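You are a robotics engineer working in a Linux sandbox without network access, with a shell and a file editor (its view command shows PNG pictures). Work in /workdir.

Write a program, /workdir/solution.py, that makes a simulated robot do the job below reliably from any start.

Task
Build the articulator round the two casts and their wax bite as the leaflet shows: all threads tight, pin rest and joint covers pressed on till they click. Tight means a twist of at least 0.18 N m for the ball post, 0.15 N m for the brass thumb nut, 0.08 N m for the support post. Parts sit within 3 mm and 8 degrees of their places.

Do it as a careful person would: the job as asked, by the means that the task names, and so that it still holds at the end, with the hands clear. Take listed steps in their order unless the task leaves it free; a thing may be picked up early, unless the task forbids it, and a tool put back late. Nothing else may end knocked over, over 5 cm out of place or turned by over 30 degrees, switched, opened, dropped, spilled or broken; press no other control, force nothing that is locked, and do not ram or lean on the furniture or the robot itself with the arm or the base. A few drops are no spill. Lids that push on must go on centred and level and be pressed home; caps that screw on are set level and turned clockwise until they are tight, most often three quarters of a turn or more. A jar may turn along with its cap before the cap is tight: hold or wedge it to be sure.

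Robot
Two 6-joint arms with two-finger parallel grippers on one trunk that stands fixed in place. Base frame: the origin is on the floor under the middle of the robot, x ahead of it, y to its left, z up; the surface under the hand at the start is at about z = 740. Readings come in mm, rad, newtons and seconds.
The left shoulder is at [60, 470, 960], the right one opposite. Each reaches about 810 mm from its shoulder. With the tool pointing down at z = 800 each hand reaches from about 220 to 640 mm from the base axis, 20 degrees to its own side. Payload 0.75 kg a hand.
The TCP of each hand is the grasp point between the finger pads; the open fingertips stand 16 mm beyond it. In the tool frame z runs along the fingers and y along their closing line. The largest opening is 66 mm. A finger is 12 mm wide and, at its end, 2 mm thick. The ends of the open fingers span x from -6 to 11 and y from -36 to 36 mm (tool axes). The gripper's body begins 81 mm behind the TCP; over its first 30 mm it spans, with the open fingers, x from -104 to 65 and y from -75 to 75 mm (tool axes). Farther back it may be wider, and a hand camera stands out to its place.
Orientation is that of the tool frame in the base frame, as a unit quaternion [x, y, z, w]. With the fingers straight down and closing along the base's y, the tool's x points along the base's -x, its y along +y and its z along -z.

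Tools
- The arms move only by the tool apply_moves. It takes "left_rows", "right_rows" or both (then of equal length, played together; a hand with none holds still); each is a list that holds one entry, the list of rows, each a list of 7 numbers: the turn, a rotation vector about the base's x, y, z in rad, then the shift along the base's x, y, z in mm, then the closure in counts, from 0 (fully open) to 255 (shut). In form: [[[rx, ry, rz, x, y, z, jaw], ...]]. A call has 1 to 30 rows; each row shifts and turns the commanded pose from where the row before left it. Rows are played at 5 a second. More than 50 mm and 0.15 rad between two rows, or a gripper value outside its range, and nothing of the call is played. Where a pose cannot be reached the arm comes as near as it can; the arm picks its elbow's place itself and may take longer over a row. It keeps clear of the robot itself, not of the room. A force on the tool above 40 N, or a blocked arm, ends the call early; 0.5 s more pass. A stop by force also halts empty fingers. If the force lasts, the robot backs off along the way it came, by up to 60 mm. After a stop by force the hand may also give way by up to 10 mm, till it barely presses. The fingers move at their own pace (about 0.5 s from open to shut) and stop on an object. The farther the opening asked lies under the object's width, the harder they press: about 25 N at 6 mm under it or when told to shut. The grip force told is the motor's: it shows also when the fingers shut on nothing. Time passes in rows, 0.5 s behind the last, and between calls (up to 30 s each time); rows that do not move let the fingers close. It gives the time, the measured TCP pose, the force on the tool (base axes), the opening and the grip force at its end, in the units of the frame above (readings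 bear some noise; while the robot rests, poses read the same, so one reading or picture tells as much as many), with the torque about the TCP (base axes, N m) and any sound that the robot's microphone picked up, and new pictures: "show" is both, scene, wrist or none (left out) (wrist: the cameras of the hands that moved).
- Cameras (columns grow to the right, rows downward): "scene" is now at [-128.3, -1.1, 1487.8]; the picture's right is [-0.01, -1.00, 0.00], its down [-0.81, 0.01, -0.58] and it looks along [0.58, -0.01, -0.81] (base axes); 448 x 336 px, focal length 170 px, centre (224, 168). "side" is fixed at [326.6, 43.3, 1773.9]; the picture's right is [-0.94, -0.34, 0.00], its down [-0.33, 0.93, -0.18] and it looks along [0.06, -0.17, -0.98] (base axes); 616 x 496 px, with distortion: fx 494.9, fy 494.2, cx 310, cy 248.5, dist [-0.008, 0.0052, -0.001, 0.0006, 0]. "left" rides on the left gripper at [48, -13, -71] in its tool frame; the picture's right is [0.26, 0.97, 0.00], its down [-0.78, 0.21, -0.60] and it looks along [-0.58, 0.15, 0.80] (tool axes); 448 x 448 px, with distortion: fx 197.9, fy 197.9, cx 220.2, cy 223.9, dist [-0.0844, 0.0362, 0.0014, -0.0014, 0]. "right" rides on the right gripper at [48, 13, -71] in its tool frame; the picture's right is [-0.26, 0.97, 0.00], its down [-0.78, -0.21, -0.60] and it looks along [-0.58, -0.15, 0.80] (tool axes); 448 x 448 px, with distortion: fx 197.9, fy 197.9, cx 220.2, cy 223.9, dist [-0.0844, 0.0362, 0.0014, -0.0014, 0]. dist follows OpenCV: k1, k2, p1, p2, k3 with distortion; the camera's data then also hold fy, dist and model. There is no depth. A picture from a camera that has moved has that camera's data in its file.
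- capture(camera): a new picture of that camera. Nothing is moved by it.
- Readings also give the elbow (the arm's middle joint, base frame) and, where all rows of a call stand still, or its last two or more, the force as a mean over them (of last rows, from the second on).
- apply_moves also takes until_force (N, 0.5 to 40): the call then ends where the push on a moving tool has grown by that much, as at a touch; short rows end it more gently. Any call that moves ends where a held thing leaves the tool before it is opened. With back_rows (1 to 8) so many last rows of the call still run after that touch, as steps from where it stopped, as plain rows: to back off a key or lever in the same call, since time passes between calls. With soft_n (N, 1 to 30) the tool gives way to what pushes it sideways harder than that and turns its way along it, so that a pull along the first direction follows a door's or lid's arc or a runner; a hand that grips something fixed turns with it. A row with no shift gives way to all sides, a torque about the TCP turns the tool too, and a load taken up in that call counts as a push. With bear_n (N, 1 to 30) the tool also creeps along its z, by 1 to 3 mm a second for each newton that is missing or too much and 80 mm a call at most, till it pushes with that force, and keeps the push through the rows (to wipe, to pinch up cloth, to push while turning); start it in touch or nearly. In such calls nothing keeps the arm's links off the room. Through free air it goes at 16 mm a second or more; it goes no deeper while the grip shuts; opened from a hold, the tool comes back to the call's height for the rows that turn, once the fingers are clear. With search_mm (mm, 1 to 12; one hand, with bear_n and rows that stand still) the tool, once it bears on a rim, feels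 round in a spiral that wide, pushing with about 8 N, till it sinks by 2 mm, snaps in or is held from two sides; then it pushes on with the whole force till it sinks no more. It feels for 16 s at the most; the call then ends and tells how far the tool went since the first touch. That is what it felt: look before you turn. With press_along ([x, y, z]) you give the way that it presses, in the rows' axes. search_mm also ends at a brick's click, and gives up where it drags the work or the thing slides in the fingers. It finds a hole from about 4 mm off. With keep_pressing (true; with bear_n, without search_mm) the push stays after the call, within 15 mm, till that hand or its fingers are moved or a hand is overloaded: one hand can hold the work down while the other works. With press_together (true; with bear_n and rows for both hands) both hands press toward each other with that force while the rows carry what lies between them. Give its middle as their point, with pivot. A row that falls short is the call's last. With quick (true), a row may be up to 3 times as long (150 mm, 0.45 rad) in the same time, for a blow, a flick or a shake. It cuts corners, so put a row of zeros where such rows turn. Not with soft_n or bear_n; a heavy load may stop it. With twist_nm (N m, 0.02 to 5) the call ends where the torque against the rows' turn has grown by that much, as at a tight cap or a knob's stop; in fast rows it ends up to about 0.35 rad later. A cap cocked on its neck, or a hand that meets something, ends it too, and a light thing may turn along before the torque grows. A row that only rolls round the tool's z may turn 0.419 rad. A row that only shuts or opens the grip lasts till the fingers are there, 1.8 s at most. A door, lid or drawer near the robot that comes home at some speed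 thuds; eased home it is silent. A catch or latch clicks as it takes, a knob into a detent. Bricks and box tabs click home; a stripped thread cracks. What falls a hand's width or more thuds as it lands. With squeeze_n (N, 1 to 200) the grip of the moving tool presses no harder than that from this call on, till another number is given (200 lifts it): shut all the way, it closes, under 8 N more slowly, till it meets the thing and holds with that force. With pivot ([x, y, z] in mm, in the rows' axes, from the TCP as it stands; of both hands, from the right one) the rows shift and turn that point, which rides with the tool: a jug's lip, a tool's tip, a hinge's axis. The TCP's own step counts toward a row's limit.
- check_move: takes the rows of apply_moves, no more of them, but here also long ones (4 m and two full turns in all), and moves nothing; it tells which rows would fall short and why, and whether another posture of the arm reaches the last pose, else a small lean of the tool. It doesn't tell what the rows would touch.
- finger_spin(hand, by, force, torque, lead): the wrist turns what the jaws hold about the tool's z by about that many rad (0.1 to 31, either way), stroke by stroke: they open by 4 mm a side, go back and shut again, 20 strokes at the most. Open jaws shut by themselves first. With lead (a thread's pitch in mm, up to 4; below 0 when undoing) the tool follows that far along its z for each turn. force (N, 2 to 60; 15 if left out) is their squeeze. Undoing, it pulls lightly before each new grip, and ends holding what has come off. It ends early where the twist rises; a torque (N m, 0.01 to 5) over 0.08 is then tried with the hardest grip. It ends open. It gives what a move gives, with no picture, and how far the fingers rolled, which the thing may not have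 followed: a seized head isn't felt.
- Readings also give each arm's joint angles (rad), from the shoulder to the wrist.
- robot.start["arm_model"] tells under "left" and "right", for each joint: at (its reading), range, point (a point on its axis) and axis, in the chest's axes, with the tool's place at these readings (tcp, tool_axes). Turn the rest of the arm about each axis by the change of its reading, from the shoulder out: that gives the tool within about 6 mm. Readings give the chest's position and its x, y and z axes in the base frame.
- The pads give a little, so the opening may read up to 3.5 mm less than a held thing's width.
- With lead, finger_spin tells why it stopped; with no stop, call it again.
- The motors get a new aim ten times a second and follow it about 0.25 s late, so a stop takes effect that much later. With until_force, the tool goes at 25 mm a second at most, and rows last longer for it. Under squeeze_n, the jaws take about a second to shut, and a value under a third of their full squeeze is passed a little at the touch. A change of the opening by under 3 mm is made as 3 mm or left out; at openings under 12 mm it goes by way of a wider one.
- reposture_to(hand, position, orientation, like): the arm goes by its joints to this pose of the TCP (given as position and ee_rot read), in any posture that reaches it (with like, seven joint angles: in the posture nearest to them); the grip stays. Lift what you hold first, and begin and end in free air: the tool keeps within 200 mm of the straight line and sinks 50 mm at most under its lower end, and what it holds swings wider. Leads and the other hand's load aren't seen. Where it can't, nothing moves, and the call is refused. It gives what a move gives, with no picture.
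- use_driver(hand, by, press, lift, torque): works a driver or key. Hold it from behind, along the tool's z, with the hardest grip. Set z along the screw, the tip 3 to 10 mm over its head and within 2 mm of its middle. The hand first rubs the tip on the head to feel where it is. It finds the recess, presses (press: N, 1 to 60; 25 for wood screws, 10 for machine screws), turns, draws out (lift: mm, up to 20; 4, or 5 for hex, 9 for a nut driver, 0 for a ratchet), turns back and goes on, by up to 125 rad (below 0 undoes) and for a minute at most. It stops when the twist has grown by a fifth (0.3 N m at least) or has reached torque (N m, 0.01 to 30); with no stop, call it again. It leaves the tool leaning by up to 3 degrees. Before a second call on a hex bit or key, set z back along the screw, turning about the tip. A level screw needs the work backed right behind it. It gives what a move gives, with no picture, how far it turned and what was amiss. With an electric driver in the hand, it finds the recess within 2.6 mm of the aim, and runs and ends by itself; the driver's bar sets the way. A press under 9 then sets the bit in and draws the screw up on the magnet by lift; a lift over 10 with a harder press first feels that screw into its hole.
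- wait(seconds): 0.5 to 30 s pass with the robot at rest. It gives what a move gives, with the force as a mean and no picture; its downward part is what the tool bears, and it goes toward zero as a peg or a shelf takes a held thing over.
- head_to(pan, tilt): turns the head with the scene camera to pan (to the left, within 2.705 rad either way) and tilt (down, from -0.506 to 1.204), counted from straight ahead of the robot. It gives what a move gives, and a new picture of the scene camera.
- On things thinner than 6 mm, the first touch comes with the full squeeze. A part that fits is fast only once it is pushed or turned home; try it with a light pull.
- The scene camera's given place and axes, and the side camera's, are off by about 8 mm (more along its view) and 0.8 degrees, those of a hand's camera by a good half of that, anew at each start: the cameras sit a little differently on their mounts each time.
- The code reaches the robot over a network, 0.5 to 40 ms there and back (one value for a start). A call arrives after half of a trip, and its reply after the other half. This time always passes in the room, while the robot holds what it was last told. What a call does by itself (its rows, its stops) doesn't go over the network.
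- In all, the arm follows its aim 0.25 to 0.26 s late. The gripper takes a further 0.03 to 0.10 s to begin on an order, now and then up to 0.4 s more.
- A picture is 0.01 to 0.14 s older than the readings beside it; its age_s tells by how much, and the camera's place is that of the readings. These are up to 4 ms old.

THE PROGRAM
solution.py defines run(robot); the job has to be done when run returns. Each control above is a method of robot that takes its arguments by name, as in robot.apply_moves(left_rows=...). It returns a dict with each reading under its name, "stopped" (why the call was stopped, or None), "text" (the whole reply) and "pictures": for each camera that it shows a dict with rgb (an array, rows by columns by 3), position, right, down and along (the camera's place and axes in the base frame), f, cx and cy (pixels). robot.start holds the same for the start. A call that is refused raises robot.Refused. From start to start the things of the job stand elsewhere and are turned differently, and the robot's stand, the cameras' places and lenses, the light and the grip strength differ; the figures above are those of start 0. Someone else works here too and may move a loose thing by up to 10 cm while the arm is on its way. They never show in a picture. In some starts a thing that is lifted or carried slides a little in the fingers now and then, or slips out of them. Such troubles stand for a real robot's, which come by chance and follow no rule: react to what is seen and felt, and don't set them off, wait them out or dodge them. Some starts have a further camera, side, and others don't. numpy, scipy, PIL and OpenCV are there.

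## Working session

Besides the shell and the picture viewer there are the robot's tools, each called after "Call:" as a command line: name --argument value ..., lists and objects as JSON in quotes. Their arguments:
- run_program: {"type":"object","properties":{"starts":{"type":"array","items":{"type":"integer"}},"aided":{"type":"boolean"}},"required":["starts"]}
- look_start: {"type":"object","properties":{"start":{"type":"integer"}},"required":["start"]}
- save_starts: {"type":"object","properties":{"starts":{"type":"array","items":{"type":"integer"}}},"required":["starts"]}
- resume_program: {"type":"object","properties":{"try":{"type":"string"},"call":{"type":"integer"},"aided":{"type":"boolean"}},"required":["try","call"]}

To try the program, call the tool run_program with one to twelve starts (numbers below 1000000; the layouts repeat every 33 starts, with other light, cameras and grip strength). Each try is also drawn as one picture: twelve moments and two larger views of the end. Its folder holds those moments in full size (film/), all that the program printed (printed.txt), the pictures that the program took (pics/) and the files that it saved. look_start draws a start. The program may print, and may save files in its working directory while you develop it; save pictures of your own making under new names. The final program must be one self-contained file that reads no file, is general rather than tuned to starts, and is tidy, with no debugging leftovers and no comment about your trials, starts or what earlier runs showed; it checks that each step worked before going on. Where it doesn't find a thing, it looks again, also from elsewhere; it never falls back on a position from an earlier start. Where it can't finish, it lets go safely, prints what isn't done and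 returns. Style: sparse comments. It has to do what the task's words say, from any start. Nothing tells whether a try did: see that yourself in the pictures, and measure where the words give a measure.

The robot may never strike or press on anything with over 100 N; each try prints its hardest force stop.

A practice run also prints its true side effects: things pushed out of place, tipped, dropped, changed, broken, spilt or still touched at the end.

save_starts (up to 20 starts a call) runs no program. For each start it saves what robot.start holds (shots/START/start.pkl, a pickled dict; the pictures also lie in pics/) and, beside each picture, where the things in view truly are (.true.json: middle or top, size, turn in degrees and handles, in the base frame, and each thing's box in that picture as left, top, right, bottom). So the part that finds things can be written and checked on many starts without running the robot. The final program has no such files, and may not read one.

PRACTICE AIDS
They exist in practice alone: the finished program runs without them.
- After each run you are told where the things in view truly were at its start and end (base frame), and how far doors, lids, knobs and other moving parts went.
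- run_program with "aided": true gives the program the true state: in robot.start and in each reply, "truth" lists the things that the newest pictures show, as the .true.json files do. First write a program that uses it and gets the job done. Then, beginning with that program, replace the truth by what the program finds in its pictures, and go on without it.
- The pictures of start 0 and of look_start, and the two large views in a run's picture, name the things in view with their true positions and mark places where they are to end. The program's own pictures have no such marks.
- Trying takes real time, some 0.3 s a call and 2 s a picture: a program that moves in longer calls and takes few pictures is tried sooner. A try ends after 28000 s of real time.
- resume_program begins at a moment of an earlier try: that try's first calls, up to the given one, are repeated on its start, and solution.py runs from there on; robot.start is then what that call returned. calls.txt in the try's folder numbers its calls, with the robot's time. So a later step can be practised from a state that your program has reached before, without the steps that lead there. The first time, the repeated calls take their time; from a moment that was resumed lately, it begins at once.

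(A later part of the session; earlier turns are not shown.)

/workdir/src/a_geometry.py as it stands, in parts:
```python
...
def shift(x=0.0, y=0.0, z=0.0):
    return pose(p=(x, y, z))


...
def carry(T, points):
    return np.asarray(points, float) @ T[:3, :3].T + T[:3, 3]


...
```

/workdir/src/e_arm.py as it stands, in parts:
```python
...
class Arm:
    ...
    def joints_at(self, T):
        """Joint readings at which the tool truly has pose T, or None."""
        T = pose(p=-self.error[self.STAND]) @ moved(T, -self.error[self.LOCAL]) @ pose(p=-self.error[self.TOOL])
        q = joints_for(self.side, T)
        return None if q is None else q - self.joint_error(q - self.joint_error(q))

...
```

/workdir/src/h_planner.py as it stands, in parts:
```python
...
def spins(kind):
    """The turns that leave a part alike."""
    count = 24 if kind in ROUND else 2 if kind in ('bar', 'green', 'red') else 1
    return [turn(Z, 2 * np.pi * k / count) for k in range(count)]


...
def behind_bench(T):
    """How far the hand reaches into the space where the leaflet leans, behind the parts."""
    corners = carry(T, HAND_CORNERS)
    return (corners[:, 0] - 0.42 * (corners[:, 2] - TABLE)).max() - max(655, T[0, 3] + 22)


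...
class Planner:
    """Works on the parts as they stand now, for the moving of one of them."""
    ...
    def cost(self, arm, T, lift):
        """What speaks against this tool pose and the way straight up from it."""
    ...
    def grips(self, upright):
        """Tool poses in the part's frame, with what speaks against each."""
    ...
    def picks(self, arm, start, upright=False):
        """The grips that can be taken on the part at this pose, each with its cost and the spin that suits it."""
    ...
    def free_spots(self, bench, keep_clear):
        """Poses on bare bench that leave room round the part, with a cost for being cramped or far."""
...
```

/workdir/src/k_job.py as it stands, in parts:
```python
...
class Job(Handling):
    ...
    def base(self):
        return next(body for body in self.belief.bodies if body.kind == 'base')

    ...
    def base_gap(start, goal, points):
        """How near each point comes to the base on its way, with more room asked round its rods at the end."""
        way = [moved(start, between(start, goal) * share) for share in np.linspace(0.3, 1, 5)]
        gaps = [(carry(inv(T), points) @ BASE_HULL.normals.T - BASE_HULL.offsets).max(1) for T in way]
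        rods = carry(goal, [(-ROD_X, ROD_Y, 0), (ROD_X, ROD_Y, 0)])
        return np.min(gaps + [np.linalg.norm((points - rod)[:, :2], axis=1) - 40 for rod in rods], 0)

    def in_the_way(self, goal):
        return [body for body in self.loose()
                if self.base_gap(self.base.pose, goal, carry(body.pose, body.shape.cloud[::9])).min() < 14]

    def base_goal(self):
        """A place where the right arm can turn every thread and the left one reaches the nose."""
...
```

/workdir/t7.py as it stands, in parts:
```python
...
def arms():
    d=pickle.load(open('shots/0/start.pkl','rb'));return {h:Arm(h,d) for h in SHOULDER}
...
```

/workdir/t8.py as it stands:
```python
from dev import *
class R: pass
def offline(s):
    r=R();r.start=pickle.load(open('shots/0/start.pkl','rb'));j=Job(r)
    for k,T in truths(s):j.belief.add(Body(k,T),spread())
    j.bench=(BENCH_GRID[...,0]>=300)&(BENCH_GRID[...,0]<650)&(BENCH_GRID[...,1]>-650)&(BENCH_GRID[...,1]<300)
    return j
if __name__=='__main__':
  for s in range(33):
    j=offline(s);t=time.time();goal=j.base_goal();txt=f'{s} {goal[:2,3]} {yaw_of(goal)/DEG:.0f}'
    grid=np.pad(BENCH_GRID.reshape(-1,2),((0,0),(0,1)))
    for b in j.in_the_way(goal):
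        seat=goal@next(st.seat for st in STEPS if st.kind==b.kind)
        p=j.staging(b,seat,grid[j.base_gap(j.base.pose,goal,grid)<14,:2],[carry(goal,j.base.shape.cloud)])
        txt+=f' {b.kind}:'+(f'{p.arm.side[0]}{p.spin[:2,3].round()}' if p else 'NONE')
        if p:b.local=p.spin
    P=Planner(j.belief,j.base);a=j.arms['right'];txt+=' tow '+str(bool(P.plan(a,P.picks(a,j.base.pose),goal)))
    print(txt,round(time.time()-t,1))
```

```bash
cd /workdir && python - <<'E'
from t8 import *
j=offline(3);goal=j.base_goal();b=j.in_the_way(goal)[0];a=j.arms['right']
grid=np.pad(BENCH_GRID.reshape(-1,2),((0,0),(0,1)))
P=Planner(j.belief,b,also=[carry(goal,j.base.shape.cloud)])
print(len(P.picks(a,b.pose)))
sp=P.free_spots(j.bench,grid[j.base_gap(j.base.pose,goal,grid)<14,:2]);print(len(sp),[s[1][:2,3] for s in sp[:8]])
seat=goal@STEPS[4].seat
g=next(P.grips(True))[0];print(g)
for sp_ in spins('ball')[::3]:
    T=seat@sp_@g;q=a.joints_at(T);print(q,a.joints_at(shift(z=40)@T),behind_bench(T),P.cost(a,T,40))
E
```

```text
0
358 [array([310.,  60.]), array([310.,  40.]), array([330.,  80.]), array([310.,  80.]), array([ 310., -220.]), array([330., 100.]), array([350., 100.]), array([310., 100.])]
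[[-0. -1.  0. -0.]
 [-1.  0.  0. -0.]
 [-0.  0. -1. 21.]
 [ 0.  0.  0.  1.]]
[ 0.77  0.83  0.95 -0.    1.36  0.85] [ 0.77  0.8   0.88 -0.    1.47  0.85] -173.18880136535336 1.224285548985955
[ 0.77  0.83  0.95 -0.    1.36  0.07] [ 0.77  0.8   0.88 -0.    1.47  0.07] -184.34489494292689 1.0771906505121427
[ 0.77  0.83  0.95  0.    1.36 -0.72] [ 0.77  0.8   0.88  0.    1.47 -0.72] -189.32992728405975 1.1815929034895747
[ 0.77  0.83  0.95  0.    1.36 -1.5 ] [ 0.77  0.8   0.88  0.    1.47 -1.5 ] -192.89923806177762 1.5279782250702252
[ 0.77  0.83  0.95  0.    1.36 -2.29] [ 0.77  0.8   0.88  0.    1.47 -2.29] -194.09969556307425 2.1258606981021257
[ 0.77  0.83  0.95  0.    1.36 -3.07] [ 0.77  0.8   0.88  0.    1.47 -3.07] -189.55650297743608 inf
[ 0.77  0.83  0.95 -0.    1.36  2.42] [ 0.77  0.8   0.88 -0.    1.47  2.42] -189.2427715413121 2.2539386345912757
[ 0.77  0.83  0.95 -0.    1.36  1.64] [ 0.77  0.8   0.88 -0.    1.47  1.64] -193.54202567146422 1.613363516062993
```

```bash
cd /workdir && ls && wc -l src/*.py && cat mk.sh && cat src/a_geometry.py src/b_solids.py src/c_parts.py
```

```text
ba.py
ba5b.pkl
base0.py
cams5.pkl
ctl0.py
ctl1.py
ctl2.py
ctl3.py
ctl4.py
dev.py
devtail.py
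err5.pkl
errfit.py
errfit2.py
ex2.py
ex3.py
ex4.py
ex5.py
ex_common.py
finger.pkl
fitfinger.py
fitfinger2.py
geo.py
kin.py
lay.py
logr.py
mk.sh
pal.pkl
pal.py
pics
rect.py
runs
shapes_dev.py
shots
solution.py
src
start0
sv.py
t1.py
t2.py
t3.out
t3.py
t4.py
t5.py
t6.py
t7.py
t8.py
v
vu.py
  115 src/a_geometry.py
   90 src/b_solids.py
   97 src/c_parts.py
  246 src/d_picture.py
  127 src/e_arm.py
  271 src/f_belief.py
  174 src/g_finder.py
  113 src/h_planner.py
  133 src/i_rig.py
  157 src/j_handling.py
  118 src/k_job.py
 1641 total
cat src/[a-z]_*.py devtail.py $1 > solution.py && python -c "import runpy;runpy.run_path('solution.py')['run']"
"""Builds the dental articulator with two soft arms, guided by edge models fitted to the wrist pictures.

Lengths are in mm, angles in rad, poses are 4 x 4 matrices. A part's frame has its origin under
its middle, z up and y toward the articulator's back.
"""
from collections import namedtuple
from functools import cached_property
from itertools import product
from operator import itemgetter

import cv2
import numpy as np
from scipy.ndimage import map_coordinates
from scipy.spatial import cKDTree
from scipy.spatial.transform import Rotation

DEG = np.pi / 180
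X, Y, Z = np.eye(3)


def rot(vector):
    return cv2.Rodrigues(np.asarray(vector, float))[0]


def rotvec(R):
    return Rotation.from_matrix(R).as_rotvec()


def pose(R=None, p=None):
    T = np.eye(4)
    if R is not None:
        T[:3, :3] = R
    if p is not None:
        T[:3, 3] = p
    return T


def shift(x=0.0, y=0.0, z=0.0):
    return pose(p=(x, y, z))


def turn(axis, angle):
    return pose(rot(axis * angle))


def inv(T):
    return pose(T[:3, :3].T, -T[:3, :3].T @ T[:3, 3])


def carry(T, points):
    return np.asarray(points, float) @ T[:3, :3].T + T[:3, 3]


def between(A, B):
    """Shift and turn, in the outer axes, that take pose A to pose B."""
    return np.r_[B[:3, 3] - A[:3, 3], rotvec(B[:3, :3] @ A[:3, :3].T)]


def moved(T, step):
    return pose(rot(step[3:]) @ T[:3, :3], T[:3, 3] + step[:3])


def yaw_of(T):
    return np.arctan2(T[1, 0] - T[0, 1], T[0, 0] + T[1, 1])


def tilt_of(T):
    return np.arccos(np.clip(abs(T[2, 2]), 0, 1))


def wrap(angle, period=2 * np.pi):
    return (angle + period / 2) % period - period / 2


def unit(v):
    return v / (np.linalg.norm(v, axis=-1, keepdims=True) + 1e-12)


def skew(v):
    return np.array([[0, -v[2], v[1]], [v[2], 0, -v[0]], [-v[1], v[0], 0]])


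# ---------------------------------------------------------------- arm kinematics

SHOULDER = {'left': np.array([60., 470, 960]), 'right': np.array([60., -470, 960])}
UPPER_LINK, FOREARM, HAND = np.array([59.55, 0, 300]), 300.0, 199.8
JOINT_MIN = np.array([-2.0, -1.6, 0.66, -2.0, 0.25, -2.8])
JOINT_MAX = np.array([2.0, 1.17, 2.9, 2.0, 2.1, 2.8])


def chain(side, q):
    """Tool pose at joint angles q, and its Jacobian."""
    R, p, points, axes = np.eye(3), SHOULDER[side], [], []
    links = (0 * X, UPPER_LINK, FOREARM * X, 0 * X, 0 * X, HAND * X)
    for axis, angle, link in zip((Z, Y, Y, X, Y, X), q - [0, 0, np.pi / 2, 0, 0, 0], links):
        points.append(p)
        axes.append(R @ axis)
        R = R @ rot(axis * angle)
        p = p + R @ link
    axes = np.array(axes)
    return pose(R @ rot(Y * np.pi / 2), p), np.vstack([np.cross(axes, p - np.array(points)).T, axes.T])


def joints_for(side, T):
    """Elbow-up joint angles for tool pose T, or None where the arm is too short."""
    w = T[:3, 3] - T[:3, 2] * HAND - SHOULDER[side]
    upper, crank = np.linalg.norm(UPPER_LINK), np.arctan2(UPPER_LINK[0], UPPER_LINK[2])
    cos = (w @ w - upper ** 2 - FOREARM ** 2) / (2 * upper * FOREARM)
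    if abs(cos) > 1:
        return None
    bend, pan = np.arccos(cos), np.arctan2(w[1], w[0])
    lift = np.arctan2(np.hypot(*w[:2]), w[2]) - np.arctan2(FOREARM * np.sin(bend), upper + FOREARM * cos)
    M = (rot(Z * pan) @ rot(Y * (lift + bend - np.pi / 2))).T @ T[:3, :3] @ rot(-Y * np.pi / 2)
    return np.array([pan, lift - crank, bend + crank, np.arctan2(M[1, 0], -M[2, 0]),
                     np.arccos(np.clip(M[0, 0], -1, 1)), np.arctan2(M[0, 1], M[0, 2])])


# ---------------------------------------------------------------- part models

class Solid:
    """Convex solid between two level outlines with matching, counter-clockwise corners."""

    def __init__(self, colour, low, z0, z1, high=None, edges='tsb'):
        low = np.asarray(low, float)
        high = low if high is None else np.asarray(high, float)
        n = len(low)
        a, b = np.c_[low, np.full(n, z0)], np.c_[high, np.full(n, z1)]
        a2, b2 = np.roll(a, -1, 0), np.roll(b, -1, 0)
        side = unit(np.cross(a2 - a + b2 - b, b - a + b2 - a2))
        before, up = np.roll(side, 1, 0), np.tile(Z, (n, 1))
        self.colour = colour
        self.corners = np.vstack([a, b])
        self.normals = np.vstack([side, Z, -Z])
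        self.offsets = (self.corners @ self.normals.T).max(0)
        self.centre = (self.corners.min(0) + self.corners.max(0)) / 2
        self.radius = np.linalg.norm(self.corners - self.centre, axis=1).max()
        groups = {'t': (b, b2, side, up), 's': (a, b, side, before), 'b': (a, a2, side, -up)}
        self.edges = np.concatenate([np.zeros((0, 4, 3))] + [np.stack(groups[k], 1) for k in edges])


class Shape:
    def __init__(self, *pieces):
        self.solids = [s for piece in pieces for s in (piece if isinstance(piece, list) else [piece])]
        self.edges = np.concatenate([s.edges for s in self.solids])
        self.corners = np.vstack([s.corners for s in self.solids])
        self.low, self.high = self.corners.min(0), self.corners.max(0)
        self.height = self.high[2]

    def distance(self, points):
        """Roughly the least distance of any of the points from the shape."""
        return min((points @ s.normals.T - s.offsets).max(1).min(initial=np.inf) for s in self.solids)

    @cached_property
    def cloud(self):
        """Points all over the sides and tops."""
        points = []
        for solid in self.solids:
            low, high = np.split(solid.corners, 2)
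            rings = [low + (high - low) * t for t in np.linspace(0, 1, int((high - low)[0, 2] / 6) + 2)]
            rings += [high + (high.mean(0) - high) * t for t in (0.25, 0.5, 0.75)]
            for ring in rings:
                for a, b in zip(ring, np.roll(ring, -1, 0)):
                    points.append(np.linspace(a, b, int(np.linalg.norm(b - a) / 4) + 1, endpoint=False))
        points = np.vstack(points)
        return points[np.unique(np.rint(points / 3.5), axis=0, return_index=True)[1]]


def circle(r, x=0.0, y=0.0, n=None):
    n = n or (20 if r < 7 else 32 if r < 18 else 48)
    a = np.arange(n) * 2 * np.pi / n
    return np.c_[np.cos(a), np.sin(a)] * r * (1 + 3.3 / n ** 2) + (x, y)


def rectangle(w, d, x=0.0, y=0.0):
    return np.array([(1, -1), (1, 1), (-1, 1), (-1, -1)]) * (w / 2, d / 2) + (x, y)


def mirrored(half):
    half = np.asarray(half, float)
    return np.vstack([half, (half * (-1, 1))[half[:, 0] > 1e-6][::-1]])


def turned(colour, profile, x=0.0, y=0.0, edges='tsb'):
    """Solids of revolution for a profile of (radius, z) points."""
    n = len(circle(max(r for r, _ in profile)))
    return [Solid(colour, circle(r0, x, y, n), z0, z1, circle(r1, x, y, n), edges)
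            for (r0, z0), (r1, z1) in zip(profile, profile[1:]) if z1 > z0]


def hole(r, z, x=0.0, y=0.0):
    return Solid('hole', circle(r, x, y), z - 0.1, z + 0.05, edges='t')


def key(colour, z, w=24.2, d=10.4, rise=3.0, top=5.0, bevel=1.0):
    return [Solid(colour, rectangle(w, d), z, z + rise),
            Solid(colour, rectangle(w, d), z + rise, z + top, rectangle(w - 2 * bevel, d - 2 * bevel))]


def arch(colour, inner, outer, z0, z1, back=20.5, edges='tsb', a=22.9, b=38.6, end=1.56):
    """A band along the dental arch, between two offsets from its middle line."""
    t = np.linspace(-end, end, 19)
    middle = np.c_[a * np.sin(t), back + b * np.cos(end) - b * np.cos(t)]
    out = unit(np.c_[b * np.sin(t), -a * np.cos(t)])
    near, far = middle + inner * out, middle + outer * out
    return [Solid(colour, [near[i], far[i], far[i + 1], near[i + 1]], z0, z1, edges=edges) for i in range(18)]


# Log colour relative to the bench top, and its spread.
PALETTE = {
    'table': ((-0.05, 0, 0), (0.25, 0.025, 0.03)),
    'blue': ((-0.9, -0.53, 0.55), (0.3, 0.1, 0.08)),
    'sky': ((-0.15, -0.27, 0.21), (0.25, 0.05, 0.04)),
    'green': ((-0.5, -0.77, -0.33), (0.3, 0.14, 0.08)),
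    'red': ((-0.6, 0.96, 0.04), (0.3, 0.13, 0.07)),
    'orange': ((-0.4, 0.48, -0.47), (0.3, 0.07, 0.12)),
    'pink': ((-0.35, 0.52, 0.29), (0.3, 0.1, 0.06)),
    'yellow': ((-0.35, 0.07, -0.44), (0.3, 0.04, 0.08)),
    'brass': ((-0.65, 0.23, -0.82), (0.4, 0.08, 0.2)),
    'white': ((0.15, -0.05, 0.1), (0.22, 0.02, 0.02)),
    'black': ((-1.3, -0.04, 0.11), (0.3, 0.06, 0.07)),
    'hole': ((-1.7, -0.15, 0.2), (0.4, 0.25, 0.3)),
    'gap': ((-1.2, -0.15, 0.2), (0.5, 0.3, 0.3)),
    'steel': ((-0.25, -0.04, 0.09), (0.4, 0.06, 0.08)),
    'mirror': ((-0.3, -0.02, 0.1), (0.5, 0.2, 0.15)),
    'hand': ((-1.5, -0.04, 0.1), (0.4, 0.06, 0.08)),
}
COLOUR_INDEX = {name: i for i, name in enumerate(PALETTE)}
COLOURS, COLOUR_SPREADS = np.array(list(PALETTE.values())).transpose(1, 0, 2)


def finger(sign):
    """One finger with a small margin, in the tool frame of shut jaws."""
    def section(x0, x1, y0, y1):
        return rectangle(x1 - x0, y1 - y0, (x0 + x1) / 2, sign * (y0 + y1) / 2)

    return Shape(Solid('hand', section(-21, 20, 4.3, 25), -36, 16.7, section(-1.8, 9.3, -0.5, 3), ''),
                 Solid('hand', section(-26.5, 28, 5.5, 36), -48, -36, section(-21, 22, 4.3, 36), ''),
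                 Solid('hand', section(-28, 28, 5.5, 37), -81, -48, section(-26.5, 28, 5.5, 36), ''))


FINGERS = {sign: finger(sign) for sign in (-1, 1)}
PALM = Shape(Solid('hand', rectangle(62, 150, -4), -111, -81, edges=''),
             Solid('hand', rectangle(74, 46, -67), -130, -81, edges=''),
             Solid('hand', rectangle(46, 76, 49), -111, -58, edges=''),
             Solid('hand', rectangle(90, 90), -245, -111, edges=''))

DECK, ROD_X, ROD_Y, NOSE_Y = 14.5, 55.3, 65.0, -62.7


def base_shape():
    a = np.linspace(0, 1.4, 6)
    nose = np.c_[8.3 + 14.2 * np.sin(a), -70.5 - 14.2 * np.cos(a)]
    rod = [(3.8, DECK), (3.8, 105), (3, 108)]
    return Shape(Solid('blue', rectangle(144, 30.8, 0, ROD_Y), 3.1, DECK),
                 Solid('blue', mirrored([*nose, (34, -12.8), (34, 55)]), 3.1, DECK),
                 Solid('blue', rectangle(20, 140), 0, 3.1, edges=''), key('mirror', DECK),
                 turned('mirror', [(4.9, DECK), (4.9, 22.5)], 0, NOSE_Y, 't'),
                 *[turned('steel', rod, x, ROD_Y, 'ts') for x in (-ROD_X, ROD_X)])


def arm_shape():
    rings = [turned('mirror', [(8.7, 9.5), (8.7, 15.2)], x, ROD_Y, 't') + [hole(6.1, 15.2, x, ROD_Y)]
             for x in (-ROD_X, ROD_X)]
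    return Shape(Solid('blue', rectangle(140, 27, 0, 64.6), 0, 9.5),
                 Solid('blue', rectangle(27.2, 133, 0, -10.3), 0, 9.5),
                 Solid('gap', rectangle(14, 14), 9.4, 9.55, edges='t'),
                 turned('blue', [(9.8, 9.5), (9.8, 21)], 0, NOSE_Y), hole(4.7, 21, 0, NOSE_Y),
                 turned('mirror', [(3.2, 9.5), (3.2, 19)], 0, ROD_Y, 'ts'), *rings)


def cast_outline():
    a = np.linspace(0, np.pi / 2, 15)
    return mirrored([*np.c_[29.05 * np.sin(a), 8.6 - 33.8 * np.cos(a)], (29, 19.9), (22, 26.8)])


def ball_shape():
    a = np.linspace(-0.9, 1.45, 7)
    return Shape(turned('brass', [(12.7, 0), (12.7, 12.7), (8.9, 12.7), (8.9, 22.7)]),
                 turned('mirror', list(zip(5.6 * np.cos(a), 29.8 + 5.6 * np.sin(a)))))


SHAPES = {
    'base': base_shape(),
    'rest': Shape(turned('orange', [(17, 0), (17, 16)])),
    'pillar': Shape(turned('steel', [(10, 0), (10, 70)]), hole(4.4, 70)),
    'bar': Shape(Solid('blue', rectangle(140, 23.8), 0, 12), hole(4.7, 12, -ROD_X), hole(4.7, 12, ROD_X)),
    'ball': ball_shape(),
    'green': Shape(turned('green', [(28, 0), (28, 10)]), key('green', 10)),
    'plaster': Shape(Solid('white', cast_outline(), 0, 17), key('white', 17)),
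    'lower': Shape(Solid('yellow', cast_outline(), 0, 11.7), arch('yellow', -4, 4.5, 11.7, 23.5, 22, '')),
    'wax': Shape(arch('pink', -9.4, -7.4, 0, 11), arch('pink', 4.8, 6.8, 0, 11), arch('pink', -8, 6, 4, 7, edges='')),
    'upper': Shape(Solid('sky', cast_outline(), 12.4, 24), key('sky', 24), arch('sky', -4, 4.5, 0, 12.4, 22, '')),
    'red': Shape(turned('red', [(28, 0), (28, 9.7)]), Solid('mirror', rectangle(12, 12), 9.7, 16),
                 Solid('mirror', rectangle(12, 12), 16, 18.5, rectangle(8, 8)),
                 turned('mirror', [(3.9, 18.5), (3.9, 32)])),
    'arm': arm_shape(),
    'support': Shape(turned('steel', [(8.9, 0), (8.9, 22), (4.6, 24), (4.6, 36)]),
                     turned('black', [(5.8, 36), (5.8, 40.3)])),
    'nut': Shape(turned('brass', [(14.7, 0), (14.7, 13.7)]), hole(4.2, 13.7)),
    'pin': Shape(turned('steel', [(1.5, 0), (3.75, 4), (3.75, 111.8)]), turned('red', [(8, 111.8), (8, 131)])),
    'cover': Shape(turned('black', [(12.8, 0), (12.8, 15.9)])),
}
```

```bash
cd /workdir && cat src/h_planner.py src/i_rig.py
```

```text
# ---------------------------------------------------------------- choosing grips and free spots

Handle = namedtuple('Handle', 'y tips width turns')
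HANDLES = {
    'base': Handle(-58, 4, 50, 2), 'rest': Handle(0, 4, 34, 1), 'pillar': Handle(0, 48, 20, 1),
    'bar': Handle(0, 3, 24, 1), 'ball': Handle(0, 5, 25.5, 1), 'green': Handle(0, 2.5, 56, 1),
    'plaster': Handle(6, 5, 58, 2), 'lower': Handle(6, 3.5, 58, 2), 'wax': Handle(10, 2.5, 58, 2),
    'upper': Handle(6, 13, 58, 2), 'red': Handle(0, 2.5, 56, 1), 'arm': Handle(28, 2.5, 27, 2),
    'support': Handle(0, 7, 18, 1), 'nut': Handle(0, 4.5, 29.5, 1), 'pin': Handle(0, 114, 16, 1),
    'cover': Handle(0, 4.5, 25.5, 1),
}
TOW_HANDLES = {'base': HANDLES['base'], 'arm': Handle(NOSE_Y, 12, 19.6, 24)}
ROUND = ('rest', 'pillar', 'ball', 'support', 'nut', 'pin', 'cover')
SCREWED = ('ball', 'support', 'nut')
LEANS = np.array([0, 10, -10, 18, -20, 26, 33, 40, 46]) * DEG
HAND_CORNERS = np.vstack([PALM.corners, carry(shift(y=33), FINGERS[1].corners), carry(shift(y=-33), FINGERS[-1].corners)])


def spins(kind):
    """The turns that leave a part alike."""
    count = 24 if kind in ROUND else 2 if kind in ('bar', 'green', 'red') else 1
    return [turn(Z, 2 * np.pi * k / count) for k in range(count)]


def hand_clearance(T, opening, points):
    local = carry(inv(T), points)
    local = local[(np.abs(local - (-20, 0, -110)) < (115, 105, 160)).all(1)]
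    folded = np.c_[local[:, 0], np.abs(local[:, 1]) - opening / 2, local[:, 2]]
    return min(FINGERS[1].distance(folded[local[:, 2] > -100]), PALM.distance(local[local[:, 2] < -30]), 30)


def behind_bench(T):
    """How far the hand reaches into the space where the leaflet leans, behind the parts."""
    corners = carry(T, HAND_CORNERS)
    return (corners[:, 0] - 0.42 * (corners[:, 2] - TABLE)).max() - max(655, T[0, 3] + 22)


Plan = namedtuple('Plan', 'cost arm handle grip spin')


class Planner:
    """Works on the parts as they stand now, for the moving of one of them."""

    def __init__(self, belief, body, handle=None, also=()):
        self.body, self.handle = body, handle or body and HANDLES[body.kind]
        clouds = [carry(other.pose, other.shape.cloud) for other in belief.bodies
                  if other is not body and not isinstance(other.parent, Arm)]
        self.points = np.vstack([*clouds, *also, np.zeros((1, 3))])

    def cost(self, arm, T, lift):
        """What speaks against this tool pose and the way straight up from it."""
        cost = 0
        for pose_ in (T, shift(z=lift) @ T):
            q = arm.joints_at(pose_)
            if q is None or (q < JOINT_MIN).any() or (q > JOINT_MAX).any():
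                return np.inf
            cost += 0.1 * q[5] ** 2 + 0.15 * q[3] ** 2 + 4 * max(0.95 - q[2], 0) + 2 * max(0.6 - q[4], 0)
        if behind_bench(T) > 0 or carry(T, PALM.corners)[:, 2].min() < TABLE + 8:
            return np.inf
        near = self.points[np.linalg.norm(self.points - T[:3, 3], axis=1) < 260]
        above = near[near[:, 2] > carry(T, (3, 0, 16))[2] + 1.5]
        opening = min(self.handle.width + 16, OPEN)
        room = min(hand_clearance(shift(z=h) @ T, opening, above) for h in np.arange(0, lift + 30, 15))
        return np.inf if room < 3 else cost + 12 / room

    def best_spin(self, arm, T, grip, lift):
        return min(((self.cost(arm, T @ spin @ grip, lift), spin) for spin in spins(self.body.kind)), key=itemgetter(0))

    def grips(self, upright):
        """Tool poses in the part's frame, with what speaks against each."""
        kind, handle = self.body.kind, self.handle
        for lean, k in product(LEANS[:1 if upright else None], range(handle.turns)):
            R = downward(2 * np.pi * k / handle.turns + np.pi / 2 * (kind != 'bar'), lean)
            pad = np.array([0 if kind in SCREWED else 3, 0, 11])
            height = handle.tips + 5 * np.cos(lean) + 5.5 * abs(np.sin(lean))
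            yield pose(R, [0, handle.y, height] - R @ pad), 4 * abs(lean) + 3 * (k and handle.turns == 2)

    def picks(self, arm, start, upright=False):
        """The grips that can be taken on the part at this pose, each with its cost and the spin that suits it."""
        found = []
        for grip, cost in self.grips(upright):
            extra, spin = self.best_spin(arm, start, grip, 40)
            if extra < np.inf:
                found.append((cost + extra, grip, spin))
        return found

    def plan(self, arm, picks, goal, lift=40):
        """The best way to bring the part to the goal with one of these picks, or None."""
        best = Plan(np.inf, *4 * [None])
        for cost, grip, spin in picks:
            if cost < best.cost:
                extra, goal_spin = self.best_spin(arm, goal, grip, lift)
                if cost + extra < best.cost:
                    best = Plan(cost + extra, arm, self.handle, spin @ grip, goal_spin @ inv(spin))
        return best if best.arm else None

    def free_spots(self, bench, keep_clear):
        """Poses on bare bench that leave room round the part, with a cost for being cramped or far."""
        body, tree = self.body, cKDTree(np.vstack([self.points[:, :2], keep_clear]))
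        outline = body.shape.cloud[::5] * (1, 1, 0)
        spots = []
        for yaw in yaw_of(body.pose) + np.array([0] if body.kind in ROUND else [0, -25, 25, -50, 50]) * DEG:
            offsets = carry(turn(Z, yaw), outline)[:, :2]
            for place in BENCH_GRID[::2, ::2][bench[::2, ::2]]:
                cells = np.rint((place + offsets - BENCH[0]) / 10).astype(int).clip(0, np.array(bench.shape) - 1)
                if bench[cells[:, 0], cells[:, 1]].all():
                    room = tree.query(place + offsets)[0].min()
                    if room > 14:
                        way = np.linalg.norm(place - body.pose[:2, 3]) + 60 * abs(yaw - yaw_of(body.pose))
                        spots.append((60 / min(room, 45) + way / 150, pose(rot(Z * yaw), [*place, TABLE])))
        return sorted(spots, key=lambda spot: spot[0])


# ---------------------------------------------------------------- moving and looking

PARKED = {'left': pose(downward(-0.3), [330, 330, 1000]), 'right': pose(downward(), [360, -480, 980])}


def jaw_for(opening):
    return int(np.clip(round(255 * (1 - opening / OPEN)), 0, 255))


def way_length(A, B):
    step = between(A, B)
    return max(np.linalg.norm(step[:3]), 260 * np.linalg.norm(step[3:]))


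def eased(length, pace, last):
    """Shares of a way for rows that speed up to `pace` mm and slow down to `last` mm."""
    done, step, shares = 0, pace / 4, []
    while done < length - 1e-6:
        step = min(pace, 2 * step, max((length - done) / 2, last))
        done = min(done + step, length)
        shares.append(done / length)
    return shares or [1]


class Rig:
    """The robot's calls, with the belief kept up to date."""

    def __init__(self, robot):
        self.robot, self.reply = robot, robot.start
        self.arms = {side: Arm(side, robot.start) for side in SHOULDER}
        self.belief = Belief(list(self.arms.values()))
        self.bench = np.zeros(BENCH_GRID.shape[:2], bool)

    def call(self, name, **arguments):
        self.reply = getattr(self.robot, name)(**arguments)
        for arm in self.arms.values():
            before = arm.q
            arm.read(self.reply)
            self.belief.fade(arm, before)
        return self.reply

    def sync(self, arm):
        """Makes the commanded pose known again, where a stop or a feeling move has shifted it."""
        if arm.command is None:
            T = chain(arm.side, (arm.lead(arm.q, 0) + arm.lead(arm.q, 1)) / 2)[0]
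            self.call('reposture_to', hand=arm.side, position=T[:3, 3].tolist(),
                      orientation=Rotation.from_matrix(T[:3, :3]).as_quat().tolist())
            arm.command = T

    def play(self, arm, rows, picture=False, **options):
        for first in range(0, len(rows), 30):
            show = {'show': 'wrist'} if picture and first + 30 >= len(rows) else {}
            self.call('apply_moves', **{arm.side + '_rows': [rows[first:first + 30]]}, **show, **options)
            if self.reply['stopped']:
                arm.command = None
                return False
        return True

    def still(self, arm, count):
        return [[0, 0, 0, 0, 0, 0, arm.jaw]] * count

    def straight(self, arm, A, B, pace, last):
        path = [arm.joints_at(moved(A, between(A, B) * share)) for share in eased(way_length(A, B), pace, last)]
        if any(q is None for q in path):
            raise Trouble('out of reach')
        return path

    def follow(self, arm, path, look=False, free=True):
        """Runs through joint readings. In free air, what it misses by at the end teaches it the joints' lag."""
        self.sync(arm)
        if not self.play(arm, arm.rows_for(path, arm.jaw) + self.still(arm, 2), look):
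            raise Trouble('a move was stopped: ' + self.reply['stopped'])
        if free:
            arm.learn_lag(path[-1])
        return self.look(arm) if look else None

    def go(self, arm, T, pace=15, last=0.5, look=False, free=True):
        return self.follow(arm, self.straight(arm, arm.pose, T, pace, last), look, free)

    def look(self, arm):
        if arm.side not in self.reply['pictures']:
            self.reply['pictures'].update(self.robot.capture(camera=arm.side)['pictures'])
        view = View(self.belief, arm, Picture(self.reply['pictures'].pop(arm.side)))
        view.track()
        return view

    def search(self, view):
        finder = Finder(view)
        finder.find_missing()
        self.bench |= finder.bare_bench()

    @staticmethod
    def raised(arm, T, height):
        """The pose at that height, drawn toward the shoulder as far as the reach demands."""
        T = shift(z=max(height - T[2, 3], 0)) @ T
        inward = unit((SHOULDER[arm.side] - T[:3, 3]) * (1, 1, 0))
        while (q := arm.joints_at(T)) is None or q[2] < 0.5:
            T = pose(p=3 * inward) @ T
        return T

    def travel(self, arm, T, look=True, pace=36):
        """Goes up, across and down to a pose, no higher than the parts on the way demand."""
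        points = Planner(self.belief, arm.held).points
        start = arm.pose
        for height in max(start[2, 3], T[2, 3]) + np.arange(0, 201, 20):
            A, B = self.raised(arm, start, height), self.raised(arm, T, height)
            a, b = arm.joints_at(A), arm.joints_at(B)
            length = max(way_length(A, B), 330 * np.abs(b - a).max())
            across = [a + (b - a) * share for share in eased(length, pace, 3)]
            if all(self.room(arm, arm.pose_at(q), points) > np.clip(5 + way / 5, 0, 22) for q in across
                   if (way := np.linalg.norm(q - a) / np.linalg.norm(b - a + 1e-9) * length) < length - 1):
                break
        path = self.straight(arm, start, A, 30, 8) * (way_length(start, A) > 2) + across
        path += self.straight(arm, B, T, 25, 1.5) if way_length(B, T) > 0.5 else [b]
        return self.follow(arm, path, look)

    @staticmethod
    def room(arm, T, points):
        points = points[np.linalg.norm(points - T[:3, 3], axis=1) < 270]
        room = min(hand_clearance(T, OPEN * (1 - arm.jaw / 255) if arm.held is None else arm.width, points),
                   T[2, 3] - TABLE - 20)
        if arm.held is not None:
            shape, where = arm.held.shape, T @ arm.held.local
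            local = carry(inv(where), points)
            room = min(room, np.maximum(shape.low - local, local - shape.high).max(1).min(initial=99),
                       where[2, 3] - TABLE)
        return room

    def set_jaws(self, arm, opening, look=False, **options):
        arm.jaw = jaw_for(opening)
        self.play(arm, self.still(arm, 4), look, **options)
```

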